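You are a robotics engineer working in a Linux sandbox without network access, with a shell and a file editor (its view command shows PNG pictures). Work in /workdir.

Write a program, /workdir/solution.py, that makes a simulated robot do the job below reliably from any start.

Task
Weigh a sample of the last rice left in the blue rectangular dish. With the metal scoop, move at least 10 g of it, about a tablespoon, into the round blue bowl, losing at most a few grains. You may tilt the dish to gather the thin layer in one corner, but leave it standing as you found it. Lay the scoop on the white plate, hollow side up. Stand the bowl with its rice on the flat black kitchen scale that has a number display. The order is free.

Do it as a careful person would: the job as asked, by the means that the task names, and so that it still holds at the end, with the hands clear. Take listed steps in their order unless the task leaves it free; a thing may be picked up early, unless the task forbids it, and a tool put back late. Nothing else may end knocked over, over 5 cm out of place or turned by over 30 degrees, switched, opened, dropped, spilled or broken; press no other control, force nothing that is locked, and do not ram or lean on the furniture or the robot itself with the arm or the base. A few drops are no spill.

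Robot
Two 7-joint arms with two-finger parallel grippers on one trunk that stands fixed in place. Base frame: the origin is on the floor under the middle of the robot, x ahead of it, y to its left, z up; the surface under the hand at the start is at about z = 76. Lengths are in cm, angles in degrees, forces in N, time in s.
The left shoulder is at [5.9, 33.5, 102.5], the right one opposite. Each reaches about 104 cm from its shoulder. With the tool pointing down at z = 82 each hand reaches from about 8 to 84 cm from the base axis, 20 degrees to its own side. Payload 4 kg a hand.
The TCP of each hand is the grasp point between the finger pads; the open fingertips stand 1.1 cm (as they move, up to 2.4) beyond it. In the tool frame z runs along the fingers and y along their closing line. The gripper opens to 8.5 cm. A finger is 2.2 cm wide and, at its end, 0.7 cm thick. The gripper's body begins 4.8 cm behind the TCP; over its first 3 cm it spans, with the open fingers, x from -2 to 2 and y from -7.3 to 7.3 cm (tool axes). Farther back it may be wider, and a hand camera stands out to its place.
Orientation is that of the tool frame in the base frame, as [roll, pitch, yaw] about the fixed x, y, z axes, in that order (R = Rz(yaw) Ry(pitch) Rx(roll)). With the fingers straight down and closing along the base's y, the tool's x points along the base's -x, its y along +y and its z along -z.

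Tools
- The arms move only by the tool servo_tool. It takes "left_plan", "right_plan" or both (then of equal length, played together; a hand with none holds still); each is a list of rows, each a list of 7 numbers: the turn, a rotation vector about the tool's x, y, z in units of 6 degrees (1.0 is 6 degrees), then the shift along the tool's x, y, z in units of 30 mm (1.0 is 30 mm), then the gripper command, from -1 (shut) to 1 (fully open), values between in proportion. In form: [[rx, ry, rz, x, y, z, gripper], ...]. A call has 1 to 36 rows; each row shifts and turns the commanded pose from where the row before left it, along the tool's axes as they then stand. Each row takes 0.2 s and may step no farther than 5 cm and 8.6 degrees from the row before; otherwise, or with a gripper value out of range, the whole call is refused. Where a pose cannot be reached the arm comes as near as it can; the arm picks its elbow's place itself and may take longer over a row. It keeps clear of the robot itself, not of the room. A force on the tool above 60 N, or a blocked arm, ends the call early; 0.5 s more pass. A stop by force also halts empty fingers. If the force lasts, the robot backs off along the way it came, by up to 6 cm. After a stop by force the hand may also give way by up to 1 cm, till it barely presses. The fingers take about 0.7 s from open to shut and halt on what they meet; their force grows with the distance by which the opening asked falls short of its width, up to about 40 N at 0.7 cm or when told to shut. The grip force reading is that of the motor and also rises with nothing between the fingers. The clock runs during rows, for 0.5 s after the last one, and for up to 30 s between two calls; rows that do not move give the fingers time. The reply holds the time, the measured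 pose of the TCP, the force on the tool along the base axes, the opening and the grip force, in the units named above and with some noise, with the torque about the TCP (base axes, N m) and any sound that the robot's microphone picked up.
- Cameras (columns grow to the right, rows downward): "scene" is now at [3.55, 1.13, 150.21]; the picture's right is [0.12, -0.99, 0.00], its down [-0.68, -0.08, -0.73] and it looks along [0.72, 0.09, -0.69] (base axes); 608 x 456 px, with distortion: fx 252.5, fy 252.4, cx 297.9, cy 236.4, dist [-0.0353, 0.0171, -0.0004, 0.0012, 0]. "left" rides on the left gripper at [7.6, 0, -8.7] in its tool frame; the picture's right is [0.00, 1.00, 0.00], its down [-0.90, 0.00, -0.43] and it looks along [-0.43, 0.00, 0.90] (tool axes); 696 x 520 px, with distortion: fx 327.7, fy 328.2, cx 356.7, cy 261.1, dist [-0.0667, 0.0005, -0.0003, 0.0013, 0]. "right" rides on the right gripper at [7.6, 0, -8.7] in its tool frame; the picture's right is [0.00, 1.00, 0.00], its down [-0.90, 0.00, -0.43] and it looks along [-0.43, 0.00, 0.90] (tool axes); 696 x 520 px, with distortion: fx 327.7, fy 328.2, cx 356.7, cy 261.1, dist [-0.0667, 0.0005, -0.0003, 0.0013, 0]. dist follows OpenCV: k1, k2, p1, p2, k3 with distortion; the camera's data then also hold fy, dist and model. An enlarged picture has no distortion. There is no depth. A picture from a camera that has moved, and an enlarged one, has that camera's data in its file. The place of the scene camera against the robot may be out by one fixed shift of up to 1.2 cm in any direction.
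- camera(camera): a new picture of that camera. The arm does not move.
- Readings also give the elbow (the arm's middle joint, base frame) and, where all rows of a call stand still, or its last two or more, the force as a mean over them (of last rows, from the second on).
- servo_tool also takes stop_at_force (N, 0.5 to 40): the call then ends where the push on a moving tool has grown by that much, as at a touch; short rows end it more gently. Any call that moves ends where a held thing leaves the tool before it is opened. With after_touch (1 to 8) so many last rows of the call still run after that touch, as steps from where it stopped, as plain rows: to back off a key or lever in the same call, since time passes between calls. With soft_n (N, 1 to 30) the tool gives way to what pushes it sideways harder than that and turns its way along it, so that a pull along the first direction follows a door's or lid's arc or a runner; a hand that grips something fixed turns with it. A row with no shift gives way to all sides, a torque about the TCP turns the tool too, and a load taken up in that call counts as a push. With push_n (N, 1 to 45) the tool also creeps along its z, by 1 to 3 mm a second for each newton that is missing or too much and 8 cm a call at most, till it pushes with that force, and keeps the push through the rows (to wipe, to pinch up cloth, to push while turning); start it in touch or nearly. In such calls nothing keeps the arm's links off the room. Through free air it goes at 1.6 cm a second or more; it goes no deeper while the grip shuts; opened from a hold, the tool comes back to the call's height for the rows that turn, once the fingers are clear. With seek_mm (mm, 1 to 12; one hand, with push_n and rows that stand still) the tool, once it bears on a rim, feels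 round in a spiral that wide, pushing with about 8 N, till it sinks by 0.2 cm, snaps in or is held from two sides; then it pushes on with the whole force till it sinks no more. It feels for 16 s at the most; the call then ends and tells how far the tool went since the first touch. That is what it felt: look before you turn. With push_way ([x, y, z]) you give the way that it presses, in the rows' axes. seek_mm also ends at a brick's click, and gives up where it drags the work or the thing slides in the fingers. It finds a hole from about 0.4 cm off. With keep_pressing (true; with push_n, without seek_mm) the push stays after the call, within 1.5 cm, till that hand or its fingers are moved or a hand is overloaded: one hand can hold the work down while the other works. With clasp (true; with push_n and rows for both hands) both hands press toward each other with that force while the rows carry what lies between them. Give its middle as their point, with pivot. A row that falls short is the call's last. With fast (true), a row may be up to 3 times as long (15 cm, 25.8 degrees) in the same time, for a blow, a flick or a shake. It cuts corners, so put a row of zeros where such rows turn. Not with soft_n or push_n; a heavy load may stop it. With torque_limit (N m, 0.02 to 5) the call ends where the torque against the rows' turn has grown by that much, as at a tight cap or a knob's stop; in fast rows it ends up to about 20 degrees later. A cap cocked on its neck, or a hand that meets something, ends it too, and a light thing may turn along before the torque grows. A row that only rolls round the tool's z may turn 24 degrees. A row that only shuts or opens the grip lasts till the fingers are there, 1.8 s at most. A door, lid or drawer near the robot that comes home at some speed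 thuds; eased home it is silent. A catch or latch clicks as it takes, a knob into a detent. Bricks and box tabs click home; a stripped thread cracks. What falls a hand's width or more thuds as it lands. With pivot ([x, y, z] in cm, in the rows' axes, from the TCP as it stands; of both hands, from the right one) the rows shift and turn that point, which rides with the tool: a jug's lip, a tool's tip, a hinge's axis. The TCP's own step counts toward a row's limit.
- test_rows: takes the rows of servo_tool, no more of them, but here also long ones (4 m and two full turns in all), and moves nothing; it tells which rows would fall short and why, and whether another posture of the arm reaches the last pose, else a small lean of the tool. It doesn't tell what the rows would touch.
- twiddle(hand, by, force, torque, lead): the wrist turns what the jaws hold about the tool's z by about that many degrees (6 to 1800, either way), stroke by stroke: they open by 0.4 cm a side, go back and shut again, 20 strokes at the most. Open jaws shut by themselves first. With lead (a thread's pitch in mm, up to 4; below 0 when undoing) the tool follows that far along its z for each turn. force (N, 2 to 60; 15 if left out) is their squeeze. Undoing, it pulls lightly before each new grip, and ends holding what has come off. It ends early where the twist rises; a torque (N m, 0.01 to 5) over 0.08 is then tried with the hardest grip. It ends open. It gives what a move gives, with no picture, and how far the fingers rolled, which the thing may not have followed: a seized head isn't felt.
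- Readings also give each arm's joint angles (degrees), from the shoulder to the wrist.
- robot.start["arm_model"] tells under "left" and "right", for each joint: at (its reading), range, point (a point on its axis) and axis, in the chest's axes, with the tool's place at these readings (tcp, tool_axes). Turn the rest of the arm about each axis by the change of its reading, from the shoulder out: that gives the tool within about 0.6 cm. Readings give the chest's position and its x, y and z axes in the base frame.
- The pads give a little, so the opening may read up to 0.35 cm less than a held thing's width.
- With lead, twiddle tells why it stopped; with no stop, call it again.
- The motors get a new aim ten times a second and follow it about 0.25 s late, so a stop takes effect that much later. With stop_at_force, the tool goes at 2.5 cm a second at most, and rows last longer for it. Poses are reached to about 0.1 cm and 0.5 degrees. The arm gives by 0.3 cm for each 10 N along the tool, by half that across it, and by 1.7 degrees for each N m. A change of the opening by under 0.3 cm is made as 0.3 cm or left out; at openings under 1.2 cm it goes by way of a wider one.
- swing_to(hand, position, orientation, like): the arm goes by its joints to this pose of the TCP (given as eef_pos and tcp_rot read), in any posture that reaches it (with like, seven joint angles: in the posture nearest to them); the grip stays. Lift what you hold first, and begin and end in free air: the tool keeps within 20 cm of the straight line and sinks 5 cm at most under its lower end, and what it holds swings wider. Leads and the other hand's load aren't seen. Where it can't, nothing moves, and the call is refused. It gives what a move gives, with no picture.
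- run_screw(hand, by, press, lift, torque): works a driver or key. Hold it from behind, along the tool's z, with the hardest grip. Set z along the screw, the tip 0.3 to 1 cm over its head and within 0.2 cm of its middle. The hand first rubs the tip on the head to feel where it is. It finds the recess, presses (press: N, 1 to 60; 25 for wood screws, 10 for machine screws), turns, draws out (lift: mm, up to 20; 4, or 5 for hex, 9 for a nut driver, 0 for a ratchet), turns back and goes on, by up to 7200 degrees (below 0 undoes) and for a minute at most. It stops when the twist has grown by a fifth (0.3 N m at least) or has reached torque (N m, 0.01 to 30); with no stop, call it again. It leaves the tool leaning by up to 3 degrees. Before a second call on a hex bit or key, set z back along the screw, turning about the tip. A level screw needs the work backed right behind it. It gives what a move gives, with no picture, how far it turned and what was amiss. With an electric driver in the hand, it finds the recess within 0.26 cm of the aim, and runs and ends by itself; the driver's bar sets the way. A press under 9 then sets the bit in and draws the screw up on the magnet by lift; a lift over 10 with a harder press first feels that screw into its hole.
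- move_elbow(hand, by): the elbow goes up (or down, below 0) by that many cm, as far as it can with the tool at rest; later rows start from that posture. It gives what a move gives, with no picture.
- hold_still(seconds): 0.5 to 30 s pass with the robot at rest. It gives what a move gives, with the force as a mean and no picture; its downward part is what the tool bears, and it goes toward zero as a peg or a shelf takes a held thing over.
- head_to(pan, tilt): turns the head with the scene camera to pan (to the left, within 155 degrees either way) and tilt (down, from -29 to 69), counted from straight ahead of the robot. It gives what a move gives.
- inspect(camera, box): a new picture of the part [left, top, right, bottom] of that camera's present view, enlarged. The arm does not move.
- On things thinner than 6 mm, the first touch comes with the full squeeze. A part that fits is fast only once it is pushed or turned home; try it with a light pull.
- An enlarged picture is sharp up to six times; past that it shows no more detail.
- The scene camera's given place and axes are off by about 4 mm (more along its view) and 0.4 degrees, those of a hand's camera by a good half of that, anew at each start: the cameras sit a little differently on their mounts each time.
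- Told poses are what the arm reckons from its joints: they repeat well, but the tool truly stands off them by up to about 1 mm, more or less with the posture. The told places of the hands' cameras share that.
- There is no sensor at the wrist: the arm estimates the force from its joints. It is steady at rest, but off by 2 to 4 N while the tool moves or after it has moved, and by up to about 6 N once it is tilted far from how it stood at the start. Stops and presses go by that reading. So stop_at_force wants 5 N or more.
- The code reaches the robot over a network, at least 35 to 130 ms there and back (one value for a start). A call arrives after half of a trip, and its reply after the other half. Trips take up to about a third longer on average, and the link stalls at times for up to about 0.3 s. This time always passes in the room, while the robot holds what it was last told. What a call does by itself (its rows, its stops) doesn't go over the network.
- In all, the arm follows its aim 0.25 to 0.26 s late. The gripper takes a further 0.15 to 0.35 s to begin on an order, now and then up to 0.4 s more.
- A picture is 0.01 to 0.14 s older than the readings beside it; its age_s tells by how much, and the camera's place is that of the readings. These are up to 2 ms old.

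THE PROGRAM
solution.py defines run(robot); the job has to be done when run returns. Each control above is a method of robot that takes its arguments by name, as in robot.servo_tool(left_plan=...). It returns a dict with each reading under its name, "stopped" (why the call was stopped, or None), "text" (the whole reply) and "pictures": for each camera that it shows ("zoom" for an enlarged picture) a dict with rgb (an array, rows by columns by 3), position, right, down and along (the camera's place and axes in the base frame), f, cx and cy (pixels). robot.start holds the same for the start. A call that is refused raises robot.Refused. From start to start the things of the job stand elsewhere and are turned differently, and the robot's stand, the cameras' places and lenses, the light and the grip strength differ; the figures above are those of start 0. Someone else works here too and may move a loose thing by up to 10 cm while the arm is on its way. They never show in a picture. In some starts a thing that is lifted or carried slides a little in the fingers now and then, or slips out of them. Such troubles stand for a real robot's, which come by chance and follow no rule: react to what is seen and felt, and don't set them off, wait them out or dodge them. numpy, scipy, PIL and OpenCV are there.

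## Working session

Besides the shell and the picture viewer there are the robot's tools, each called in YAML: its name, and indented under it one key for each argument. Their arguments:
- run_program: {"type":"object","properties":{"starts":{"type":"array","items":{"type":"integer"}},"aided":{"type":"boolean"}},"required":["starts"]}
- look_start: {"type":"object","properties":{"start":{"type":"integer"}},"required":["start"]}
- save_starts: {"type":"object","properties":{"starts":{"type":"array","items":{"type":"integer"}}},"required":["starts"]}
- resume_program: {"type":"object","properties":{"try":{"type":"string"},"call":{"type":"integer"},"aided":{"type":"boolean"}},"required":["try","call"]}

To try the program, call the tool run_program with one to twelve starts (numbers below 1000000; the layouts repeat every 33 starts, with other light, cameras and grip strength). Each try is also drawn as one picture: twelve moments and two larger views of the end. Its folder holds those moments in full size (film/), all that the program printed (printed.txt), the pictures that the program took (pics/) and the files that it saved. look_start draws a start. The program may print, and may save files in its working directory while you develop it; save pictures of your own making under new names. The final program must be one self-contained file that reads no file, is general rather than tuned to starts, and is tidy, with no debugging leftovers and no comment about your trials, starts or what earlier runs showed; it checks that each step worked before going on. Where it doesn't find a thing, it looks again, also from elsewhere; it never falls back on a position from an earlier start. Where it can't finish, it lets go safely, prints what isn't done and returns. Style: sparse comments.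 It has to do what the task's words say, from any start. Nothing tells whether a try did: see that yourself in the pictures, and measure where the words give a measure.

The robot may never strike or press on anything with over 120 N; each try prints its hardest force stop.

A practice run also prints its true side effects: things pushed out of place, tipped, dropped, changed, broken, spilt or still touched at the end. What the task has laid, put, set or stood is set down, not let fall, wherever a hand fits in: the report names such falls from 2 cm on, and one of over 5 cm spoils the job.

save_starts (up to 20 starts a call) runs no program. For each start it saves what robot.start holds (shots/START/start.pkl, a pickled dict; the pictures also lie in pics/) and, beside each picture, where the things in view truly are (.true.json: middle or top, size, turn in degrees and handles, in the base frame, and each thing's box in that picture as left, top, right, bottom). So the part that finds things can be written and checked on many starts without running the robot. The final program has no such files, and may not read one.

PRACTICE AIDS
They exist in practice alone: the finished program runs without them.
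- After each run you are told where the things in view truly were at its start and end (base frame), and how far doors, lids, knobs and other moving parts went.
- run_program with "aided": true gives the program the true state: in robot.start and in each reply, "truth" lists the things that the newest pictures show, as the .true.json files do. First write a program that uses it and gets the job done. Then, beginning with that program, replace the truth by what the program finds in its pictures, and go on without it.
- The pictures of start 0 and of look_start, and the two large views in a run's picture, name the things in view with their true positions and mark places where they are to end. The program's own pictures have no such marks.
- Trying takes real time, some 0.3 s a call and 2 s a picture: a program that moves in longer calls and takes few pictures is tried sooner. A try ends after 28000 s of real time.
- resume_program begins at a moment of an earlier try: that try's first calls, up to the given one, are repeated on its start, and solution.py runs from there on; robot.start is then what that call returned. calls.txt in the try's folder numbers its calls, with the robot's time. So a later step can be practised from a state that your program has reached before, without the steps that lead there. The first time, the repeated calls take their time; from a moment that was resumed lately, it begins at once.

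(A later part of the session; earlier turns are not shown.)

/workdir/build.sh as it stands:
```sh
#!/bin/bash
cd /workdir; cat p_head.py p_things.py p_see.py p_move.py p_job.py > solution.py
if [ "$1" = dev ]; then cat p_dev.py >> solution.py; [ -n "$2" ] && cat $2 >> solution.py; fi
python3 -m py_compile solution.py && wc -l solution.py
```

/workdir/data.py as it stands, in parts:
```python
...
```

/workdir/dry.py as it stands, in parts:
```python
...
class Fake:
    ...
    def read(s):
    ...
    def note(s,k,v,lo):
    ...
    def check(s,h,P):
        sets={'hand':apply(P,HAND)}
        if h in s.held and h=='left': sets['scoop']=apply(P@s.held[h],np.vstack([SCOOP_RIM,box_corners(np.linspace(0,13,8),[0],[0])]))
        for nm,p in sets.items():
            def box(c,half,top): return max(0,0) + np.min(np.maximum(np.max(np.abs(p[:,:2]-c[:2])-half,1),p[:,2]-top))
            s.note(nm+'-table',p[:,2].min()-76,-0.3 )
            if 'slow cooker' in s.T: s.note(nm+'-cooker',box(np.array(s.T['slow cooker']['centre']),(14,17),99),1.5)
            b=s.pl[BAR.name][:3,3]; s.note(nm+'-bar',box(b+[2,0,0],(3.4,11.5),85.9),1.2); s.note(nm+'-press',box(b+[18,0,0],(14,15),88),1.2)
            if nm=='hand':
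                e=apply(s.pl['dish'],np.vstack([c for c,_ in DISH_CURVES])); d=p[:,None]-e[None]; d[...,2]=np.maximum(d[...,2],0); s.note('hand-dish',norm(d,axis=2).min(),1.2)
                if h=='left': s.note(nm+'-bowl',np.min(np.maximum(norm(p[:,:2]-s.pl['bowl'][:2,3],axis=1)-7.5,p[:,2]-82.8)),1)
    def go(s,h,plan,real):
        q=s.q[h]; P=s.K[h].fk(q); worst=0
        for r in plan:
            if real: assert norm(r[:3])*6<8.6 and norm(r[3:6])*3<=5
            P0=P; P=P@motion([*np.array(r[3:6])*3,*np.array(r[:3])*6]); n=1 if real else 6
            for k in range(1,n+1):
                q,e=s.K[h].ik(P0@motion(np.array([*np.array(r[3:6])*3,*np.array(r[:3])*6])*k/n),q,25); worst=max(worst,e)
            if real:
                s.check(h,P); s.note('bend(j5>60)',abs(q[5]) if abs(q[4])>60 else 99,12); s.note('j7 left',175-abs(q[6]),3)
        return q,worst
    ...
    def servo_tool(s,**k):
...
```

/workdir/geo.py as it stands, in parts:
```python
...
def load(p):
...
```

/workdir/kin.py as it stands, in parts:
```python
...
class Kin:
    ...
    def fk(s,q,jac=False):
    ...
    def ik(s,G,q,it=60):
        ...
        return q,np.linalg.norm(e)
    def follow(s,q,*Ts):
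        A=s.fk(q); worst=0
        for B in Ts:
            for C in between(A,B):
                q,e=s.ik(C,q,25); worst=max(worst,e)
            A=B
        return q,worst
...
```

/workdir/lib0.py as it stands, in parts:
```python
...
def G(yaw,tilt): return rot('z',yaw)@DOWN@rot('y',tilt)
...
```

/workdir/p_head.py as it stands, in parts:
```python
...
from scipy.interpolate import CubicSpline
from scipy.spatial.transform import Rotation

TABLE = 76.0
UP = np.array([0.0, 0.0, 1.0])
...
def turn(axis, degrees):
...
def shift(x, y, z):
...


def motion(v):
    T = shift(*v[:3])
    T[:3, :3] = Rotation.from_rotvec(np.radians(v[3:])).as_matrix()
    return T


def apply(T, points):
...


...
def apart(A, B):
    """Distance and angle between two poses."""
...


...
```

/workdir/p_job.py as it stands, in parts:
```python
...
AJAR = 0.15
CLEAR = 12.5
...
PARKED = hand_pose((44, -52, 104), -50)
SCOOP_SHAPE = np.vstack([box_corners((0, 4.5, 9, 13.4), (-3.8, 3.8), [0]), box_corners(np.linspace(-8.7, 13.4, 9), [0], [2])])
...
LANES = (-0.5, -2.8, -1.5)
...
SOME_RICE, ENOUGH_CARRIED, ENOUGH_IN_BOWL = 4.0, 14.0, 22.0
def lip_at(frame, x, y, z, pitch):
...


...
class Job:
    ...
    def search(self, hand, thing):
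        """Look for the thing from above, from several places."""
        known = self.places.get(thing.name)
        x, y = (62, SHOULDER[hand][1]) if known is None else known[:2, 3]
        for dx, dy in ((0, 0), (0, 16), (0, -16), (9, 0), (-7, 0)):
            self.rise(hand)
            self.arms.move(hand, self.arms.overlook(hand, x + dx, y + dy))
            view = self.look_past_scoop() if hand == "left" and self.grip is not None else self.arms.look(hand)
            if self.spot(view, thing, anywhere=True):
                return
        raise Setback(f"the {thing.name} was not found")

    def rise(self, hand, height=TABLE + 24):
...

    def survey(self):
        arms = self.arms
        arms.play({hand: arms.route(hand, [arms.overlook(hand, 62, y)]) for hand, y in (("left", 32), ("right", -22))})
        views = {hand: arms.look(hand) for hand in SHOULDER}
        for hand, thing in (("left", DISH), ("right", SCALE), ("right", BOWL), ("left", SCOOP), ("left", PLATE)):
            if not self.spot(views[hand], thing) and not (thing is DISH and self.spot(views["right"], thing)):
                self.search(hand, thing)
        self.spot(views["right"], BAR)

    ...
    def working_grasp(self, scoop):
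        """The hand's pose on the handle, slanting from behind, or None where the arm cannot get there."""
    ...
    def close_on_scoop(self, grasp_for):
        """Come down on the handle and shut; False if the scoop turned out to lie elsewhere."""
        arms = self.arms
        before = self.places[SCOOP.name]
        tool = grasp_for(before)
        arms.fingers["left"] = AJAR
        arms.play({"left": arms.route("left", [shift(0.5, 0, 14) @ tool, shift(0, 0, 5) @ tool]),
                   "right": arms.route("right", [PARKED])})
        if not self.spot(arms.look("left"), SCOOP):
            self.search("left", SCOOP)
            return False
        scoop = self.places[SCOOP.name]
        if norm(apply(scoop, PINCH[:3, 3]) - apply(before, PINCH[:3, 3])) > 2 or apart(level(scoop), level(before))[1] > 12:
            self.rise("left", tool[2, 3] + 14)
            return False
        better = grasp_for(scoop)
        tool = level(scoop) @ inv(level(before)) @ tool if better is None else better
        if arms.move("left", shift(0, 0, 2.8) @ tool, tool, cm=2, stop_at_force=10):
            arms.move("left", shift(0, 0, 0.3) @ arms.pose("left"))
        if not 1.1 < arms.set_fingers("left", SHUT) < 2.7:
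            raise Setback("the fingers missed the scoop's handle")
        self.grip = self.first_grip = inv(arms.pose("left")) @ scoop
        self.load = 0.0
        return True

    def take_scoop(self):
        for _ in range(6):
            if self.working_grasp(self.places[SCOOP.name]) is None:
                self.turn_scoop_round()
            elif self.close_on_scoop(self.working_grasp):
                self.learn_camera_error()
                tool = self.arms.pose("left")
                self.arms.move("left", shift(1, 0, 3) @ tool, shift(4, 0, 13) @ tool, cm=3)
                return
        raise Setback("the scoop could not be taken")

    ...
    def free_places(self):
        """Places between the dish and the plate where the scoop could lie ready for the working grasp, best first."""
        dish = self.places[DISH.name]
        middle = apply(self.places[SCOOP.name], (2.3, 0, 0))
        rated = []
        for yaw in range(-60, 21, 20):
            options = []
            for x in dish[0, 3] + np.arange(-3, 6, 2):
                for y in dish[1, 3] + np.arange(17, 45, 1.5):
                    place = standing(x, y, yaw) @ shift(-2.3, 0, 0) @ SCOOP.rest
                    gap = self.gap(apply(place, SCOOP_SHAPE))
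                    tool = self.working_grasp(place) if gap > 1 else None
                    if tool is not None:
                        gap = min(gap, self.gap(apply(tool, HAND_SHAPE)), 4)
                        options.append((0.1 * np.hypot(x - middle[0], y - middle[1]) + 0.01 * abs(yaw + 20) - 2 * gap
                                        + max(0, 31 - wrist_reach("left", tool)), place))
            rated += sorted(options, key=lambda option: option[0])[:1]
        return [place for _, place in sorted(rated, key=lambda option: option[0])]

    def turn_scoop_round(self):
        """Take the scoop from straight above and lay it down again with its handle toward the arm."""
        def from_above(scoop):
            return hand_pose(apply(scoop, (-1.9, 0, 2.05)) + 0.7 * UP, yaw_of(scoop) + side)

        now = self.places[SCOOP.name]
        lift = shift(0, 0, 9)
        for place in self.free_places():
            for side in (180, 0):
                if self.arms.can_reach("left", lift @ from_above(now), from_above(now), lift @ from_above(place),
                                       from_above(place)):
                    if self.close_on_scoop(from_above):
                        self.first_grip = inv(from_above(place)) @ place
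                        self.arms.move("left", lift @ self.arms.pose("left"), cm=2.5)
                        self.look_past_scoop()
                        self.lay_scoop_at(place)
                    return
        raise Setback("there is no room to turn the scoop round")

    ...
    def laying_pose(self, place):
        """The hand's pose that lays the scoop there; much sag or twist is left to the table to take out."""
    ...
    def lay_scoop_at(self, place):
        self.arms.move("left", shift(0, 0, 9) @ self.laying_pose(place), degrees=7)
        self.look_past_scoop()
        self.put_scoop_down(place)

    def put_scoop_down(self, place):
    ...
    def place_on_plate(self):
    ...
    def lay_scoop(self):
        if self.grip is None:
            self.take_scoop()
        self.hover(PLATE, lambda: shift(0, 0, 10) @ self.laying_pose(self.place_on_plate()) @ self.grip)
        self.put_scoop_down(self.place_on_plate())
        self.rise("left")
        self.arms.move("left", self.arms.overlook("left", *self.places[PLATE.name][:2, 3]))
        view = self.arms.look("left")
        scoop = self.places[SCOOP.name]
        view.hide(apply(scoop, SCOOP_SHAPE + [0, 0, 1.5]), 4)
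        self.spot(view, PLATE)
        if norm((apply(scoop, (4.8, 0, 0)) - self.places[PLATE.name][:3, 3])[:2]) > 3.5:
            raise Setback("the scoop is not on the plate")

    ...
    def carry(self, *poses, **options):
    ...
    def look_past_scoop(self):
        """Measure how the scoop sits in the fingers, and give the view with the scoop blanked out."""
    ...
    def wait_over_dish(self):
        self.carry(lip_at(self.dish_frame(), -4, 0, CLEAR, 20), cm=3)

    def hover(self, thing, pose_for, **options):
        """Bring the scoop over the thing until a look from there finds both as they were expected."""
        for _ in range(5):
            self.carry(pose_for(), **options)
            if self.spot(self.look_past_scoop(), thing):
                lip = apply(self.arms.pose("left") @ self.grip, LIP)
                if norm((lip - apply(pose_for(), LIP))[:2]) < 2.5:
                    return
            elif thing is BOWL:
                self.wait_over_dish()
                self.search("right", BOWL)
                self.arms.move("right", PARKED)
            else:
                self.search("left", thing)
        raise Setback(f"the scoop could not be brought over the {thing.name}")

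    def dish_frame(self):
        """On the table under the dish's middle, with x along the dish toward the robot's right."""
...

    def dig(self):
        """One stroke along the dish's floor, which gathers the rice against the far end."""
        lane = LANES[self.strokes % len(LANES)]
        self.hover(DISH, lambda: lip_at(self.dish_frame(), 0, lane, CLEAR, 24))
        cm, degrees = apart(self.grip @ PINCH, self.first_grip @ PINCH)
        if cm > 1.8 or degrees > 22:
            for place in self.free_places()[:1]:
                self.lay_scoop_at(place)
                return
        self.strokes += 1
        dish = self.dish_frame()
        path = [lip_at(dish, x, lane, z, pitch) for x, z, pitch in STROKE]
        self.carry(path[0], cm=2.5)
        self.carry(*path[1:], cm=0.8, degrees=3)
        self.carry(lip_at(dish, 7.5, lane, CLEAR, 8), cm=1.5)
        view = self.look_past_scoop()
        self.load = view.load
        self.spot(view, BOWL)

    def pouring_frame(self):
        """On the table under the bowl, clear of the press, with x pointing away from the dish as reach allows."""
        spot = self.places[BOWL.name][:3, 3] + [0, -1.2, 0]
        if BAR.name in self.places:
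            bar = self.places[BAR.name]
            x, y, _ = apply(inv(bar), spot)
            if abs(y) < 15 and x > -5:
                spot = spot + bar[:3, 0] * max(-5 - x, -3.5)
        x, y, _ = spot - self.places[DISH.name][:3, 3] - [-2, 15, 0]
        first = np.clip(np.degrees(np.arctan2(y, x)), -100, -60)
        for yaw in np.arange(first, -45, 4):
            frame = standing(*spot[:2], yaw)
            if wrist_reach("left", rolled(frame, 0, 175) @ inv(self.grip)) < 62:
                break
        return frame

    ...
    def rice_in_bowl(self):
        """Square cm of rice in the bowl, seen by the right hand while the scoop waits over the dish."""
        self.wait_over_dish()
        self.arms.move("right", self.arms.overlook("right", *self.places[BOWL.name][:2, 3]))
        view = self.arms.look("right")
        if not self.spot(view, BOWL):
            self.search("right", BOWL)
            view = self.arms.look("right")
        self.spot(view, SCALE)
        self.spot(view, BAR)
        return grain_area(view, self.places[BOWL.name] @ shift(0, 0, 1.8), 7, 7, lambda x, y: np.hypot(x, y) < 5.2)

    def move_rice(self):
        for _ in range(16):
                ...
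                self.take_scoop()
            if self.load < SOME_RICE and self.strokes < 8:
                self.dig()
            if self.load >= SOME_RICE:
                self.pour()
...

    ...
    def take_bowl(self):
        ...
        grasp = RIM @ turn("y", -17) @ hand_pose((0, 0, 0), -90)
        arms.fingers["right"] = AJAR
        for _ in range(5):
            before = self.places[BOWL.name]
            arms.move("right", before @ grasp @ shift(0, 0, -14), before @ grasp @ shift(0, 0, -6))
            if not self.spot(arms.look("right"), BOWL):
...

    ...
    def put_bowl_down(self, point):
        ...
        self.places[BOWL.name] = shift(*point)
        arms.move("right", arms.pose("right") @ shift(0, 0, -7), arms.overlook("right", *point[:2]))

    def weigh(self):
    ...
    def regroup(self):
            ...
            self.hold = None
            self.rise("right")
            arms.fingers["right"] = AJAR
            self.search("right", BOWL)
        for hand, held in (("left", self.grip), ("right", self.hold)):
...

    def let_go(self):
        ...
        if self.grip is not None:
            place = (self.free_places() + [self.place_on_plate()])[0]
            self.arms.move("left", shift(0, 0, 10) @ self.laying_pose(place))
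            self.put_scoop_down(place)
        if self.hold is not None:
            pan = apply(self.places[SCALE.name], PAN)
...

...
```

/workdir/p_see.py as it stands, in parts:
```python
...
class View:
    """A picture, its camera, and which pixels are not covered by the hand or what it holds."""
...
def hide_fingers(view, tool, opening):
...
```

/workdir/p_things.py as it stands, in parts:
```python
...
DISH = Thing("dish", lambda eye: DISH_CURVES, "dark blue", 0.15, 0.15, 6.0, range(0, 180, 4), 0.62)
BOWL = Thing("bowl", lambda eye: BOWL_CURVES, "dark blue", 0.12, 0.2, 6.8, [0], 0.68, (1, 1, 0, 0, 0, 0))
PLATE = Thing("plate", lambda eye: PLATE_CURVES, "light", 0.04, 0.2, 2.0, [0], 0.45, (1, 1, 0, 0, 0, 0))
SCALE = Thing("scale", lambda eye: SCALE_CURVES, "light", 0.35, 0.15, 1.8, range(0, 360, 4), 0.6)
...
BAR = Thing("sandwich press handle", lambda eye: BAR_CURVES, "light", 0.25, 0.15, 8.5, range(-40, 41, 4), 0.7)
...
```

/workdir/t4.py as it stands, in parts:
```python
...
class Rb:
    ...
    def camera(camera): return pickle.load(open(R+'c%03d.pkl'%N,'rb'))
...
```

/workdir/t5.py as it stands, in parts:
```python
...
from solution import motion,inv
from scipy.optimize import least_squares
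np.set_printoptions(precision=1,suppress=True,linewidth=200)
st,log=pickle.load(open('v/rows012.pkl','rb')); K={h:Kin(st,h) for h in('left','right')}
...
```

```bash
cd /workdir && python3 - <<'E'
s=open('kin.py').read()
s=s.replace("    def follow(s,q,*Ts):","""    def ln(s,G,q,it=4):
        q=np.array(q,float)
        for k in range(it+1):
            T,J,_=s.fk(q,True); e=np.r_[G[:3,3]-T[:3,3],20*Rot.from_matrix(G[:3,:3]@T[:3,:3].T).as_rotvec()]
            if k==it or np.linalg.norm(e)<0.02: break
            w=np.ones(7)
            for _ in range(3):
                d=(w[:,None]*J.T)@np.linalg.solve((J*w)@J.T+0.1*np.eye(6),e); n=q+np.degrees(d)
                out=((n<s.rng[:,0])|(n>s.rng[:,1]))&(w>0.5)
                if not out.any(): break
                w[out]=1e-4
            d*=min(1,0.3/(np.abs(d).max()+1e-9))
            q=np.clip(q+np.degrees(d),*s.rng.T)
        return q,np.linalg.norm(e)
    def follow(s,q,*Ts):""")
open('kin.py','w').write(s)
s=open('dry.py').read()
s=s.replace("n=1 if real else 6","n=2 if real else 10").replace("q,e=s.K[h].ik(P0@motion(np.array([*np.array(r[3:6])*3,*np.array(r[:3])*6])*k/n),q,25)","q,e=s.K[h].ln(P0@motion(np.array([*np.array(r[3:6])*3,*np.array(r[:3])*6])*k/n),q,8)")
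s=s.replace("s.note('hand-dish',norm(d,axis=2).min(),1.2)","s.note('hand-dish',norm(d,axis=2).min(),0.6)")
s=s.replace("s.note('bend(j5>60)',abs(q[5]) if abs(q[4])>60 else 99,12)","s.note('bend',abs(q[5]) if abs(q[4])>50 else 99,15); s.note('j5 left',175-abs(q[4]),75); s.note('j4 left',145-q[3],1)")
open('dry.py','w').write(s)
E
cat > dryall.sh <<'E'
cd /workdir; (python3 dry.py "range(0,17)" > d1.txt 2>&1 & python3 dry.py "range(17,33)" > d2.txt 2>&1; wait); cat d1.txt d2.txt | grep -v "no truth" | uniq | sed 's/move_rice\///g' | cut -c1-${1:-330}
E
bash dryall.sh
```

```text
== 0 scoop [59.7 30.4] 15 dish [59.  7.] bowl [ 55.5 -20.1] plate [62.5 54.8] bar [66.1 -7. ]
   t=92 take_scoop/close_on_scoop bend 0.1; dig/hover bend 3.1
== 1 scoop [67.2 31.3] -178 dish [59. 12.] bowl [ 53.8 -12.1] plate [60.5 54.4] bar [66.1 -2. ]
   t=103 take_scoop/close_on_scoop bend 5.8
== 2 scoop [64.3 31.7] 111 dish [59.  7.] bowl [ 55.1 -21.6] plate [63.2 58.3] bar [66.1 -7. ]
   t=110 survey j7 left 2.3; lay_scoop/put_scoop_down j5 left 66.9
== 3 scoop [57.8 21.6] 0 dish [59.  2.] bowl [ 60. -23.] plate [58.9 45.7] bar [ 66.1 -12. ]
   t=92 dig/hover bend 5.4
== 4 scoop [67.8 16.6] 0 dish [67.1 -4.4] bowl [ 66.  -31.7] plate [74.1 37.8] bar [ 74.1 -18.4]
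Setback: a pose was out of reach.
Not done: moving 10 g of rice into the bowl.
Setback: a pose was out of reach.
Not done: laying the scoop on the plate.
   t=48 survey j7 left 1.8; take_scoop/close_on_scoop j7 left 0.0; take_scoop/close_on_scoop j5 left 0.0; take_scoop/close_on_scoop bend 1.3; take_scoop/close_on_scoop reach -10.5; regroup/rise j5 left 0.0; regroup/rise j7 left 0.0; regroup/rise bend 12.1; regroup/rise reach -0.6
== 5 scoop [65.6 30.7] -155 dish [59.  7.] bowl [ 61.8 -22.2] plate [60.2 56. ] bar [66.1 -7. ]
   t=103 survey j7 left 1.6; take_scoop/close_on_scoop bend 11.0; dig/hover bend 0.3; pour scoop-bar 0.0
== 6 scoop [57.8 26.6] 0 dish [59.  7.] bowl [ 60.9 -23. ] plate [64.5 45.2] bar [66.1 -7. ]
   t=92 pour scoop-bar 0.7; lay_scoop/put_scoop_down bend 14.2
== 7 scoop [57.8 21.6] 0 dish [59.  2.] bowl [ 53.1 -20.6] plate [58.9 53. ] bar [ 66.1 -12. ]
   t=91 lay_scoop/put_scoop_down bend 2.2; weigh/bring_bowl_over_scale bend 8.6
== 8 scoop [57.8 31.6] 0 dish [59. 12.] bowl [ 54.5 -13.9] plate [58.4 57. ] bar [66.1 -2. ]
   t=91 dig/hover bend 1.6
== 9 scoop [53.4 28. ] 2 dish [59.  7.] bowl [ 55.8 -19.8] plate [62.  49.1] bar [66.1 -7. ]
   t=103 
== 10 scoop [57.8 26.6] 0 dish [59.3  4.7] bowl [ 53.6 -18.7] plate [55.4 46.8] bar [66.1 -7. ]
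   t=91 
== 11 scoop [57.8 26.6] 0 dish [59.  7.] bowl [ 58.4 -18. ] plate [59.9 52.6] bar [66.1 -7. ]
   t=92 lay_scoop/put_scoop_down bend 6.0; weigh/bring_bowl_over_scale bend 12.3
== 12 scoop [57.8 31.6] 0 dish [59. 12.] bowl [ 54.7 -14.5] plate [57.1 51.8] bar [66.1 -2. ]
   t=91 take_scoop/close_on_scoop bend 6.9; take_scoop/close_on_scoop j5 left 15.4; take_scoop/close_on_scoop j4 left 0.6; take_scoop j5 left 17.9; dig/hover j5 left 16.2; dig/hover bend 1.8; dig j5 left 0.0; dig reach -0.6; pour/hover j5 left 22.7; pour j5 left 0.0; pour j7 left 0.0; pour reach -9.3
== 13 scoop [57.8 26.6] 0 dish [59.  7.] bowl [ 58.6 -19.6] plate [60.4 55.6] bar [66.1 -7. ]
   t=92 
== 14 scoop [57.8 26.6] 0 dish [59.  7.] bowl [ 57.9 -21.9] plate [57.2 52.7] bar [66.1 -7. ]
   t=92 
== 15 scoop [62.  41.6] 5 dish [59. 12.] bowl [ 60.5 -15.3] plate [59.5 66.4] bar [66.1 -2. ]
   t=93 pour scoop-bar 0.7; lay_scoop/hover bend 1.4; lay_scoop/put_scoop_down bend 1.1
== 16 scoop [57.8 21.6] 0 dish [59.  2.] bowl [ 58. -24.] plate [58. 41.] bar [ 66.1 -12. ]
   t=91 take_scoop/close_on_scoop bend 5.3; take_scoop scoop-cooker 0.0; dig/hover scoop-cooker 1.3; dig/hover bend 12.8; dig/hover j5 left 43.6; dig j5 left 31.9; pour/hover j5 left 61.4; pour j5 left 48.4; pour j7 left 0.0; pour bend 3.5; pour reach -8.9
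== 17 scoop [64.2 23.9] -5 dish [61.  -1.2] bowl [ 65.5 -26.5] plate [66.2 45.2] bar [ 68.  -15.2]
   t=92 pour scoop-bar 0.7; pour bend 3.7
== 18 scoop [64.3 33.4] 167 dish [59. 12.] bowl [ 55.7 -14.2] plate [58.1 54.9] bar [66.1 -2. ]
   t=104 turn_scoop_round/lay_scoop_at scoop-cooker 0.4; lay_scoop_at/put_scoop_down scoop-cooker 0.4; take_scoop scoop-cooker -3.4; dig/hover scoop-cooker -1.7
== 19 scoop [57.8 26.6] 0 dish [59.  7.] bowl [ 56.3 -20.6] plate [61.7 46.5] bar [66.1 -7. ]
   t=91 dig/hover bend 5.8; weigh/bring_bowl_over_scale bend 13.1
== 20 scoop [59.1 28.4] 4 dish [59.  7.] bowl [ 57.7 -22.4] plate [63.  45.6] bar [66.1 -7. ]
   t=91 dig/hover bend 8.6
== 21 scoop [57.8 26.6] 0 dish [59.  7.] bowl [ 54.3 -20.6] plate [57.7 57.9] bar [66.1 -7. ]
Setback: a pose was out of reach.
Not done: moving 10 g of rice into the bowl.
   t=127 take_scoop/close_on_scoop j4 left 1.0; take_scoop scoop-cooker 0.0; dig/hover scoop-cooker 1.3; dig/hover bend 6.3; dig/hover j5 left 32.1; dig j5 left 17.1; pour/hover j5 left 34.1; pour j5 left 20.5; pour j7 left 0.0; pour reach -11.2; regroup j7 left 0.0; regroup/rise j7 left 0.0; regroup/rise bend 5.0; pour/hover be
== 22 scoop [57.8 31.6] 0 dish [59. 12.] bowl [ 60.7 -12.9] plate [63.8 57.9] bar [66.1 -2. ]
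   t=92 pour scoop-bar 0.5; lay_scoop/hover bend 13.1; lay_scoop/put_scoop_down bend 0.9
== 23 scoop [57.8 21.6] 0 dish [59.  2.] bowl [ 53.9 -23.3] plate [65.1 53.3] bar [ 66.1 -12. ]
   t=91 lay_scoop/hover bend 2.3; lay_scoop/put_scoop_down bend 5.2; lay_scoop/rise bend 10.8; weigh/bring_bowl_over_scale bend 10.5
== 24 scoop [58.7 39.6] -159 dish [59. 12.] bowl [ 56.2 -12.9] plate [57.3 61.8] bar [66.1 -2. ]
   t=102 
== 25 scoop [57.8 31.6] 0 dish [59. 12.] bowl [ 58.  -17.4] plate [58.5 51.8] bar [66.1 -2. ]
Setback: a pose was out of reach.
Not done: moving 10 g of rice into the bowl.
   t=126 take_scoop/close_on_scoop bend 1.2; take_scoop scoop-cooker 0.0; dig/hover scoop-cooker 1.3; dig/hover bend 7.9; dig/hover j5 left 27.1; dig j5 left 11.9; pour/hover j5 left 36.1; pour j5 left 21.4; pour j7 left 0.0; pour reach -10.9; regroup scoop-bar 1.0; regroup j7 left 0.0; regroup/rise j7 left 0.0; regroup/rise ben
== 26 scoop [57.8 31.6] 0 dish [59. 12.] bowl [ 58. -14.] plate [62.9 52.4] bar [66.1 -2. ]
   t=92 dig/hover bend 1.9
== 27 scoop [62.8 21.6] 0 dish [64.  2.] bowl [ 65.1 -27.4] plate [65.8 44.8] bar [ 71. -12.]
   t=92 take_scoop/close_on_scoop bend 3.2; dig/hover bend 9.7; dig/hover j5 left 41.3; dig j5 left 28.8; pour/hover j5 left 56.4; pour j5 left 43.2; pour j7 left 0.0; pour reach -7.4; pour bend 2.8; lay_scoop/put_scoop_down j5 left 74.1
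== 28 scoop [57.8 21.6] 0 dish [59.  2.] bowl [ 53.6 -21.9] plate [61.1 51.3] bar [ 66.1 -12. ]
Setback: a pose was out of reach.
Not done: moving 10 g of rice into the bowl.
   t=127 take_scoop/close_on_scoop bend 4.8; dig/hover bend 11.5; dig/hover j5 left 42.2; dig j5 left 30.1; pour/hover j5 left 31.6; pour j5 left 19.0; pour j7 left 0.0; pour reach -11.1; regroup j7 left 0.0; regroup/rise j7 left 0.0; regroup/rise bend 2.9; pour/hover bend 5.1; lay_scoop/hover bend 8.5; lay_scoop/put_scoop_down 
== 29 scoop [57.8 26.6] 0 dish [59.  7.] bowl [ 57.8 -22.9] plate [59.3 57.2] bar [66.1 -7. ]
   t=92 
== 30 scoop [63.5 26.3] -8 dish [64.  2.] bowl [ 62.9 -22.9] plate [70.3 46.1] bar [ 71.1 -12. ]
   t=91 
== 31 scoop [62.2 38.2] -124 dish [59.  7.] bowl [ 53.6 -16.3] plate [57.8 59.8] bar [66. -7.]
   t=102 take_scoop scoop-cooker -1.6; dig/hover scoop-cooker -0.1; lay_scoop/put_scoop_down bend 0.1
== 32 scoop [61.2 23. ] -169 dish [59.  2.] bowl [ 62.  -19.7] plate [59.1 52.7] bar [ 66.1 -12. ]
   t=102 survey j7 left 2.6; take_scoop/close_on_scoop j5 left 62.8; take_scoop/close_on_scoop j7 left 0.0; take_scoop j5 left 64.9; pour scoop-bar 0.2
```

```bash
cd /workdir && python3 - <<'E'
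import pickle,numpy as np
s=pickle.load(open('shots/0/start.pkl','rb')); print(s['arm_model'].keys()); print({k:v for k,v in s['arm_model']['right'].items()}); print(s['chest position'],s['chest axes'])
for n in range(0,40,5):
    s=pickle.load(open(f'shots/{n}/start.pkl','rb')); print(s['chest position'],s['chest axes'][0],s['left_joint angles'],s['right_joint angles'])
E
cat > p_move.py <<'E'
# ---------------------------------------------------------------- moving

DOWN = turn("y", 180)
SHOULDER = {"left": np.array([5.9, 33.5, 102.5]), "right": np.array([5.9, -33.5, 102.5])}
WRIST = np.array([0.0, 0.0, -31.0])
SHUT = -1.0


class Setback(Exception):
    """A step did not work out."""


def hand_pose(point, yaw, lean=0.0):
    """Fingers down, then leaning toward the camera's side."""
    return shift(*point) @ turn("z", yaw) @ DOWN @ turn("y", lean)


def swing(a, b):
    """The shortest rotation vector that takes direction a to direction b."""
    axis = np.cross(a, b)
    return axis / (norm(axis) + 1e-12) * np.degrees(np.arctan2(norm(axis), np.dot(a, b)))


def difference(A, B):
    """The shift and the rotation vector that lead from A to B, in A's axes."""
    step = inv(A) @ B
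    return np.r_[step[:3, 3], Rotation.from_matrix(step[:3, :3]).as_rotvec(degrees=True)]


def wrist_reach(hand, tool):
    return norm((apply(tool, WRIST) - SHOULDER[hand])[:2])


def camera_pose(picture):
    return frame_of(picture["position"], [picture["right"], picture["down"], picture["along"]])


class Linkage:
    """An arm's joints, from the model that the robot gives."""

    def __init__(self, start, hand):
        model = start["arm_model"][hand]
        self.chest = frame_of(start["chest position"], start["chest axes"])
        self.tool = frame_of(model["tcp"], model["tool_axes"])
        self.at, self.points, self.axes = (np.array(model[key], float) for key in ("at", "point", "axis"))
        self.limits = np.transpose(model["range"])

    def forward(self, angles):
        turns = Rotation.from_rotvec(self.axes * (angles - self.at)[:, None], degrees=True).as_matrix()
        T = self.chest
        for R, point in zip(turns, self.points):
            T = T @ frame_of(point - R @ point, R.T)
        return T @ self.tool

    def easy_posture(self, pose):
        """Joint angles for the pose with the elbow up and the forearm hardly twisted, and how far they miss it."""
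        def misfit(angles):
            return np.r_[difference(self.forward(angles), pose) * [1, 1, 1, 0.5, 0.5, 0.5],
                         0.004 * angles[2], 0.007 * angles[4]]

        best = min((least_squares(misfit, [0, 40, 0, 90, 0, 50, roll], bounds=self.limits, max_nfev=40)
                    for roll in (-80, 80)), key=lambda result: result.cost)
        return best.x, norm(best.fun[:6])


class Arms:
    """Leads the hands through poses and takes their pictures."""

    def __init__(self, robot):
        self.robot = robot
        self.reading = robot.start
        self.fingers = {hand: 1.0 for hand in SHOULDER}
        self.linkage = {hand: Linkage(robot.start, hand) for hand in SHOULDER}
        self.mount = {hand: inv(self.pose(hand)) @ camera_pose(robot.start["pictures"][hand]) for hand in SHOULDER}

    def pose(self, hand):
        turned = Rotation.from_euler("xyz", self.reading[hand + "_tcp_rot"], degrees=True)
        return frame_of(self.reading[hand + "_eef_pos"], turned.as_matrix().T)

    def opening(self, hand):
        return self.reading[hand + "_opening"]

    def can_reach(self, hand, *poses):
        return all(self.linkage[hand].easy_posture(pose)[1] < 0.1 for pose in poses)

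    def route(self, hand, targets, cm=4.8, degrees=8.4, about=(0, 0, 0), by_joints=False):
        """Poses through the targets, with the tool point `about` going in straight lines.

        With by_joints the hand turns on the first leg as it would if the joints went straight to an
        easy posture, which keeps the wrist from flipping over and running into its limits.
        """
        def attitude(share):
            if by_joints:
                return self.linkage[hand].forward(now + share * (easy - now))
            return start @ motion(share * difference(start, target))

        if by_joints:
            now = np.array(self.reading[hand + "_joint angles"])
            easy, miss = self.linkage[hand].easy_posture(targets[0])
            by_joints = miss < 0.5
        steps = [self.pose(hand)]
        for target in targets:
            start = steps[-1]
            a, b = apply(start, about), apply(target, about)
            count, excess = 0, 2
            while excess > 1:
                count = int(count * min(excess, 2)) + 1
                leg = [frame_of(a + share * (b - a), attitude(share)[:3, :3].T) @ inv(shift(*about))
                       for share in np.arange(1, count) / count] + [target]
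                excess = np.max([np.divide(apart(p, q), (cm, degrees)) for p, q in zip([start] + leg, leg)])
                if by_joints:
                    excess = max(excess, np.abs(easy - now).max() / (12 * count))
            steps += leg
            by_joints = False
        return steps

    def rows(self, hand, steps, count):
        moves = [difference(a, b) for a, b in zip(steps, steps[1:])] + [np.zeros(6)] * (count + 1 - len(steps))
        return [[float(v) for v in (*move[3:] / 6, *move[:3] / 3, self.fingers[hand])] for move in moves]

    def play(self, routes, **options):
        """Run the routes together; True if they ended at a touch that was asked for."""
        count = max(len(steps) for steps in routes.values()) - 1
        plans = {hand + "_plan": self.rows(hand, steps, count) for hand, steps in routes.items()}
        for first in range(0, count, 36):
            try:
                self.reading = self.robot.servo_tool(**{k: v[first:first + 36] for k, v in plans.items()}, **options)
            except self.robot.Refused as refusal:
                raise Setback(f"a move was refused ({refusal})")
            if self.reading["stopped"]:
                if "stop_at_force" in options:
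                    return True
                raise Setback(f"a move was stopped ({self.reading['stopped']})")
            for hand, steps in routes.items():
                cm, degrees = apart(self.pose(hand), steps[:first + 37][-1])
                if cm > 1.5 or degrees > 5:
                    raise Setback("a pose was out of reach")
        return False

    def move(self, hand, *targets, cm=4.8, degrees=8.4, about=(0, 0, 0), by_joints=False, **options):
        return self.play({hand: self.route(hand, targets, cm, degrees, about, by_joints)}, **options)

    def set_fingers(self, hand, command):
        self.fingers[hand] = command
        self.reading = self.robot.servo_tool(**{hand + "_plan": [[0, 0, 0, 0, 0, 0, command]]})
        return self.opening(hand)

    def look(self, hand):
        picture = self.robot.camera(camera=hand)["pictures"][hand]
        view = View(picture)
        view.tool = camera_pose(picture) @ inv(self.mount[hand])
        hide_fingers(view, view.tool, self.opening(hand))
        return view

    def overlook(self, hand, x, y):
        """A high pose from which the part of the picture above the fingers shows that spot of the table."""
        offset = np.array([x, y]) - SHOULDER[hand][:2]
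        eye = np.r_[SHOULDER[hand][:2] + offset * min(1, 47 / norm(offset)), TABLE + 44]
        tool = self.pose(hand)
        upright = motion([*-tool[:3, 3], 0, 0, 0]) @ tool
        upright = motion([0, 0, 0, *swing(tool[:3, 2], -UP)]) @ upright
        lean = swing(apply(upright, (-0.17, 0, 1)), np.array([x, y, TABLE]) - eye)
        return motion([*eye, *lean]) @ upright @ inv(shift(*self.mount[hand][:3, 3]))


E
python3 - <<'E'
s=open('/workdir/p_move.py').read()
s=s.replace('''        tool = self.pose(hand)
        upright = motion([*-tool[:3, 3], 0, 0, 0]) @ tool
        upright = motion([0, 0, 0, *swing(tool[:3, 2], -UP)]) @ upright
''','''        upright = hand_pose((0, 0, 0), yaw)
''').replace("def overlook(self, hand, x, y):","def overlook(self, hand, x, y, yaw):")
open('/workdir/p_move.py','w').write(s)
s=open('/workdir/p_head.py').read()
s=s.replace("from scipy.spatial","from scipy.optimize import least_squares\nfrom scipy.spatial")
s=s.replace('''def motion(v):''','''def frame_of(origin, axes):
    T = shift(*origin)
    T[:3, :3] = np.transpose(axes)
    return T


def motion(v):''')
open('/workdir/p_head.py','w').write(s)

s=open('/workdir/p_job.py').read()
def rep(a,b,n=1):
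    global s
    assert s.count(a)>=1,a
    s=s.replace(a,b)
rep('''            self.rise(hand)
            self.arms.move(hand, self.arms.overlook(hand, x + dx, y + dy))
            view = self.look_past_scoop() if hand == "left" and self.grip is not None else self.arms.look(hand)
            if self.spot(view, thing, anywhere=True):
                return
        raise Setback(f"the {thing.name} was not found")
''','''            view = self.view_from_above(hand, x + dx, y + dy)
            if self.spot(view, thing, anywhere=True):
                return view
        raise Setback(f"the {thing.name} was not found")

    def view_from_above(self, hand, x, y):
        self.rise(hand, TABLE + 16)
        self.arms.move(hand, self.arms.overlook(hand, x, y, 100 if hand == "left" else -70), by_joints=True)
        return self.look_past_scoop() if hand == "left" and self.grip is not None else self.arms.look(hand)
''')
rep('''        arms.play({hand: arms.route(hand, [arms.overlook(hand, 62, y)]) for hand, y in (("left", 32), ("right", -22))})
''','''        arms.play({hand: arms.route(hand, [arms.overlook(hand, 62, y, yaw)], by_joints=True)
                   for hand, y, yaw in (("left", 32, 4), ("right", -22, 0))})
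''')
rep('''shift(0, 0, 5) @ tool]),
                   "right": arms.route("right", [PARKED])})''','''shift(0, 0, 5) @ tool], by_joints=True),
                   "right": arms.route("right", [PARKED], by_joints=True)})''')
rep('''                tool = self.arms.pose("left")
                self.arms.move("left", shift(1, 0, 3) @ tool, shift(4, 0, 13) @ tool, cm=3)
''','''                self.arms.move("left", shift(0.3, 0, 13) @ self.arms.pose("left"), cm=3)
''')
rep('''                    tool = self.working_grasp(place) if gap > 1 else None
''','''                    in_row = apply(place, SCOOP_SHAPE)[:, 0].max() < dish[0, 3] + 13
                    tool = self.working_grasp(place) if gap > 1 and in_row else None
''')
rep('''                if self.arms.can_reach("left", lift @ from_above(now), from_above(now), lift @ from_above(place),
                                       from_above(place)):
                    if self.close_on_scoop(from_above):
                        self.first_grip = inv(from_above(place)) @ place
                        self.arms.move("left", lift @ self.arms.pose("left"), cm=2.5)
                        self.look_past_scoop()
                        self.lay_scoop_at(place)
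                    return
''','''                if self.arms.can_reach("left", from_above(now), from_above(place)):
                    if self.close_on_scoop(from_above):
                        self.first_grip = inv(from_above(place)) @ place
                        self.arms.move("left", shift(0, 0, 9) @ self.arms.pose("left"), cm=2.5)
                        self.look_past_scoop()
                        self.lay_scoop_at(place)
                    return
''')
rep('''        lift = shift(0, 0, 9)
''','')
rep('''        self.arms.move("left", shift(0, 0, 9) @ self.laying_pose(place), degrees=7)
        self.look_past_scoop()
''','''        """Any turning is done toward the table's front, away from the appliances."""
        def drawn_back(tool):
            return shift(min(0, self.places[DISH.name][0, 3] - 2 - apply(tool, middle)[0]), 0, 0) @ tool

        middle = apply(self.grip, (2.3, 0, 1.5))
        above = shift(0, 0, 9) @ self.laying_pose(place)
        self.arms.move("left", drawn_back(self.arms.pose("left")))
        self.arms.move("left", drawn_back(above), above, degrees=7, about=middle, by_joints=True)
        self.look_past_scoop()
''')
rep('''@ self.laying_pose(self.place_on_plate()) @ self.grip)
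''','''@ self.laying_pose(self.place_on_plate()) @ self.grip, by_joints=True)
''')
rep('''        self.rise("left")
        self.arms.move("left", self.arms.overlook("left", *self.places[PLATE.name][:2, 3]))
        view = self.arms.look("left")
''','''        view = self.view_from_above("left", *self.places[PLATE.name][:2, 3])
''')
rep('''        self.carry(lip_at(self.dish_frame(), -4, 0, CLEAR, 20), cm=3)''','''        self.carry(lip_at(self.dish_frame(), -4, -1, CLEAR, 20), cm=3, by_joints=not self.load)''')
rep('''                self.arms.move("right", PARKED)
            else:''','''                self.arms.move("right", PARKED, by_joints=True)
            else:''')
rep('''                    self.arms.move("right", PARKED)
''','''                    self.arms.move("right", PARKED, by_joints=True)
''')
rep('''        lane = LANES[self.strokes % len(LANES)]
        self.hover(DISH, lambda: lip_at(self.dish_frame(), 0, lane, CLEAR, 24))
''','''        lane = LANES[self.strokes % len(LANES)]
        self.hover(DISH, lambda: lip_at(self.dish_frame(), 0, lane, CLEAR, 24), by_joints=True)
''')
rep('''        path = [lip_at(dish, x, lane''','''        lane = min(lane, -self.too_near_press(dish[:3, 3]))
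        path = [lip_at(dish, x, lane''')
rep('''    def dig(self):''','''    def too_near_press(self, point):
        """How far to draw back a lip at that point so that the scoop's side clears the sandwich press's handle."""
        if BAR.name not in self.places:
            return np.clip(point[0] - self.places[DISH.name][0, 3] - 0.5, 0, 3)
        x, y, _ = apply(inv(self.places[BAR.name]), point)
        return np.clip(x + 6.3, 0, 3) * (abs(y) < 20)

    def dig(self):''')
rep('''        if BAR.name in self.places:
            bar = self.places[BAR.name]
            x, y, _ = apply(inv(bar), spot)
            if abs(y) < 15 and x > -5:
                spot = spot + bar[:3, 0] * max(-5 - x, -3.5)
''','''        spot[0] -= self.too_near_press(spot)
''')
rep('''        self.arms.move("right", self.arms.overlook("right", *self.places[BOWL.name][:2, 3]))
        view = self.arms.look("right")
        if not self.spot(view, BOWL):
            self.search("right", BOWL)
            view = self.arms.look("right")
''','''        view = self.search("right", BOWL)
''')
rep('''before @ grasp @ shift(0, 0, -6))''','''before @ grasp @ shift(0, 0, -6), by_joints=True)''')
rep('''        arms.move("right", arms.pose("right") @ shift(0, 0, -7), arms.overlook("right", *point[:2]))
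''','''        arms.move("right", arms.pose("right") @ shift(0, 0, -12))
''')
rep('''        view = self.arms.look("right")
        if not self.spot(view, BOWL):
            self.search("right", BOWL)
            view = self.arms.look("right")
        self.spot(view, SCALE)
        bowl =''','''        self.spot(self.search("right", BOWL), SCALE)
        bowl =''')
rep('''            self.rise("left")
            arms.fingers["left"] = AJAR
            self.search''','''            arms.fingers["left"] = AJAR
            self.search''')
rep('''            self.rise("right")
            arms.fingers["right"] = AJAR
''','''            arms.fingers["right"] = AJAR
''')
rep('''            place = (self.free_places() + [self.place_on_plate()])[0]
            self.arms.move("left", shift(0, 0, 10) @ self.laying_pose(place))
            self.put_scoop_down(place)
''','''            self.lay_scoop_at((self.free_places() + [self.place_on_plate()])[0])
''')
rep('''        self.load = view.load
''','''        self.load = view.load if view.load >= SOME_RICE else 0.0
''')
rep("if self.load < SOME_RICE and self.strokes < 8:","if not self.load and self.strokes < 8:")
rep("if self.load >= SOME_RICE:","if self.load:")
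open('/workdir/p_job.py','w').write(s)
E
./build.sh; time bash dryall.sh
```

```text
dict_keys(['left', 'right'])
{'at': [-7.62, 33.17, -45.56, 81.11, 23.8, 75.56, 140.88], 'range': [[-175.0, 175.0], [-126.0, 126.0], [-175.0, 175.0], [2.0, 145.0], [-175.0, 175.0], [-117.0, 117.0], [-175.0, 175.0]], 'point': [[6.0, -33.0, -12.84], [5.93, -33.53, 0.0], [17.25, -35.69, 17.61], [28.34, -36.72, 35.47], [43.68, -23.49, 30.53], [51.63, -17.0, 27.89], [51.63, -16.99, 11.14]], 'axis': [[0.0, 0.0, 1.0], [0.1326, 0.9912, 0.0], [-0.5423, 0.0725, -0.8371], [-0.4996, 0.7732, 0.3906], [-0.7512, -0.6112, 0.2491], [-0.6312, 0.7757, -0.0002], [-0.0004, 0.0, 1.0]], 'slides': [False, False, False, False, False, False, False], 'tcp': [51.63, -16.99, -3.06], 'tool_axes': [[-1.0, -0.0003, -0.0004], [-0.0003, 1.0, 0.0], [0.0004, 0.0, -1.0]]}
[-0.0, -0.02, 102.47] [[1.0, 0.0004, 0.0], [-0.0004, 1.0, 0.0], [0.0, 0.0, 1.0]]
[-0.0, -0.02, 102.47] [1.0, 0.0004, 0.0] [-14.6, 23.1, -38.8, 85.7, 14.6, 76.4, 154.6] [-7.6, 33.2, -45.6, 81.1, 23.8, 75.6, 140.9]
[0.0, 0.0, 102.47] [1.0, 0.0004, 0.0] [-3.2, 19.8, -21.8, 83.8, 7.4, 77.7, 161.0] [-16.3, 30.9, -51.2, 84.9, 24.4, 75.8, 143.1]
[0.01, 0.01, 102.48] [1.0, 0.0004, 0.0] [-18.6, 24.6, -42.2, 91.7, 17.2, 70.4, 153.2] [-2.5, 19.5, -39.6, 86.4, 12.6, 78.4, 142.2]
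[0.02, 0.01, 102.48] [1.0, 0.0, 0.0] [-7.3, 21.1, -28.9, 82.7, 10.2, 78.7, 158.1] [23.4, 23.3, -14.2, 79.2, 5.7, 78.2, 142.3]
[0.02, -0.01, 102.49] [1.0, 0.0, 0.0] [-13.5, 30.6, -50.2, 80.0, 23.4, 80.1, 143.3] [-7.6, 30.9, -45.3, 76.6, 21.7, 81.2, 143.2]
[-0.02, 0.01, 102.48] [1.0, 0.0004, 0.0] [-31.7, 46.0, -72.0, 79.7, 43.5, 84.6, 141.6] [-12.4, 17.4, -47.8, 86.4, 12.9, 81.8, 144.1]
[-0.01, -0.0, 102.49] [1.0, 0.0, 0.0] [-1.1, 31.3, -38.0, 75.1, 19.0, 79.7, 143.7] [-30.0, 33.7, -57.6, 87.5, 29.0, 74.9, 149.1]
[-0.01, -0.0, 102.47] [1.0, 0.0, 0.0] [-29.2, 25.0, -58.3, 84.3, 21.4, 82.5, 150.5] [-13.8, 32.4, -50.5, 84.2, 25.2, 75.4, 141.4]
1088 solution.py
== 0 scoop [59.7 30.4] 15 dish [59.  7.] bowl [ 55.5 -20.1] plate [62.5 54.8] bar [66.1 -7. ]
   t=95 
== 1 scoop [67.2 31.3] -178 dish [59. 12.] bowl [ 53.8 -12.1] plate [60.5 54.4] bar [66.1 -2. ]
   t=108 take_scoop/close_on_scoop bend 15.0; take_scoop/close_on_scoop j5 left 42.0; take_scoop/close_on_scoop j7 left 0.0; take_scoop j5 left 44.4; dig/hover j5 left 72.7; weigh/bring_bowl_over_scale bend 11.9
== 2 scoop [64.3 31.7] 111 dish [59.  7.] bowl [ 55.1 -21.6] plate [63.2 58.3] bar [66.1 -7. ]
   t=113 take_scoop/close_on_scoop bend 5.0; take_scoop/close_on_scoop j7 left 0.3; lay_scoop/put_scoop_down j5 left 67.1
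== 3 scoop [57.8 21.6] 0 dish [59.  2.] bowl [ 60. -23.] plate [58.9 45.7] bar [ 66.1 -12. ]
   t=93 
== 4 scoop [67.8 16.6] 0 dish [67.1 -4.4] bowl [ 66.  -31.7] plate [74.1 37.8] bar [ 74.1 -18.4]
   t=105 pour j5 left 25.8; lay_scoop/hover j5 left 65.4; lay_scoop/put_scoop_down j5 left 50.5
== 5 scoop [65.6 30.7] -155 dish [59.  7.] bowl [ 61.8 -22.2] plate [60.2 56. ] bar [66.1 -7. ]
   t=105 
== 6 scoop [57.8 26.6] 0 dish [59.  7.] bowl [ 60.9 -23. ] plate [64.5 45.2] bar [66.1 -7. ]
   t=92 
== 7 scoop [57.8 21.6] 0 dish [59.  2.] bowl [ 53.1 -20.6] plate [58.9 53. ] bar [ 66.1 -12. ]
   t=92 weigh/bring_bowl_over_scale bend 8.6
== 8 scoop [57.8 31.6] 0 dish [59. 12.] bowl [ 54.5 -13.9] plate [58.4 57. ] bar [66.1 -2. ]
   t=92 
== 9 scoop [53.4 28. ] 2 dish [59.  7.] bowl [ 55.8 -19.8] plate [62.  49.1] bar [66.1 -7. ]
   t=105 lay_scoop/hover bend 8.0; lay_scoop/put_scoop_down bend 0.6
== 10 scoop [57.8 26.6] 0 dish [59.3  4.7] bowl [ 53.6 -18.7] plate [55.4 46.8] bar [66.1 -7. ]
   t=91 
== 11 scoop [57.8 26.6] 0 dish [59.  7.] bowl [ 58.4 -18. ] plate [59.9 52.6] bar [66.1 -7. ]
   t=93 weigh/bring_bowl_over_scale bend 12.4
== 12 scoop [57.8 31.6] 0 dish [59. 12.] bowl [ 54.7 -14.5] plate [57.1 51.8] bar [66.1 -2. ]
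   t=106 take_scoop/close_on_scoop bend 5.9; take_scoop/close_on_scoop j4 left 0.9; dig/hover j4 left 0.0; dig/hover reach -4.8; dig/hover bend 6.8; rice_in_bowl/wait_over_dish j4 left 0.0; rice_in_bowl/wait_over_dish reach -3.7; lay_scoop/hover bend 1.9; lay_scoop/hover j4 left 0.4; lay_scoop/hover j7 left 0.0; lay_scoop/hover 
== 13 scoop [57.8 26.6] 0 dish [59.  7.] bowl [ 58.6 -19.6] plate [60.4 55.6] bar [66.1 -7. ]
   t=93 
== 14 scoop [57.8 26.6] 0 dish [59.  7.] bowl [ 57.9 -21.9] plate [57.2 52.7] bar [66.1 -7. ]
   t=92 
== 15 scoop [62.  41.6] 5 dish [59. 12.] bowl [ 60.5 -15.3] plate [59.5 66.4] bar [66.1 -2. ]
   t=93 
== 16 scoop [57.8 21.6] 0 dish [59.  2.] bowl [ 58. -24.] plate [58. 41.] bar [ 66.1 -12. ]
   t=93 
== 17 scoop [64.2 23.9] -5 dish [61.  -1.2] bowl [ 65.5 -26.5] plate [66.2 45.2] bar [ 68.  -15.2]
   t=96 pour scoop-bar 1.1; pour bend 9.7
== 18 scoop [64.3 33.4] 167 dish [59. 12.] bowl [ 55.7 -14.2] plate [58.1 54.9] bar [66.1 -2. ]
   t=116 
== 19 scoop [57.8 26.6] 0 dish [59.  7.] bowl [ 56.3 -20.6] plate [61.7 46.5] bar [66.1 -7. ]
   t=92 weigh/bring_bowl_over_scale bend 13.2
== 20 scoop [59.1 28.4] 4 dish [59.  7.] bowl [ 57.7 -22.4] plate [63.  45.6] bar [66.1 -7. ]
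   t=91 
== 21 scoop [57.8 26.6] 0 dish [59.  7.] bowl [ 54.3 -20.6] plate [57.7 57.9] bar [66.1 -7. ]
   t=92 
== 22 scoop [57.8 31.6] 0 dish [59. 12.] bowl [ 60.7 -12.9] plate [63.8 57.9] bar [66.1 -2. ]
   t=93 
== 23 scoop [57.8 21.6] 0 dish [59.  2.] bowl [ 53.9 -23.3] plate [65.1 53.3] bar [ 66.1 -12. ]
   t=98 lay_scoop/hover bend 0.4; lay_scoop/view_from_above bend 1.5; weigh/bring_bowl_over_scale bend 10.4
== 24 scoop [58.7 39.6] -159 dish [59. 12.] bowl [ 56.2 -12.9] plate [57.3 61.8] bar [66.1 -2. ]
   t=104 
== 25 scoop [57.8 31.6] 0 dish [59. 12.] bowl [ 58.  -17.4] plate [58.5 51.8] bar [66.1 -2. ]
   t=93 
== 26 scoop [57.8 31.6] 0 dish [59. 12.] bowl [ 58. -14.] plate [62.9 52.4] bar [66.1 -2. ]
   t=92 
== 27 scoop [62.8 21.6] 0 dish [64.  2.] bowl [ 65.1 -27.4] plate [65.8 44.8] bar [ 71. -12.]
   t=95 pour j5 left 58.1
== 28 scoop [57.8 21.6] 0 dish [59.  2.] bowl [ 53.6 -21.9] plate [61.1 51.3] bar [ 66.1 -12. ]
   t=93 lay_scoop/put_scoop_down j5 left 73.8; weigh/take_bowl bend 13.9; weigh/bring_bowl_over_scale bend 8.7
== 29 scoop [57.8 26.6] 0 dish [59.  7.] bowl [ 57.8 -22.9] plate [59.3 57.2] bar [66.1 -7. ]
   t=92 
== 30 scoop [63.5 26.3] -8 dish [64.  2.] bowl [ 62.9 -22.9] plate [70.3 46.1] bar [ 71.1 -12. ]
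   t=91 
== 31 scoop [62.2 38.2] -124 dish [59.  7.] bowl [ 53.6 -16.3] plate [57.8 59.8] bar [66. -7.]
   t=106 
== 32 scoop [61.2 23. ] -169 dish [59.  2.] bowl [ 62.  -19.7] plate [59.1 52.7] bar [ 66.1 -12. ]
   t=106 take_scoop/close_on_scoop j5 left 65.2; take_scoop/close_on_scoop j7 left 0.3; take_scoop j5 left 68.1
real	0m30.276s
user	0m57.869s
sys	0m0.137s
```

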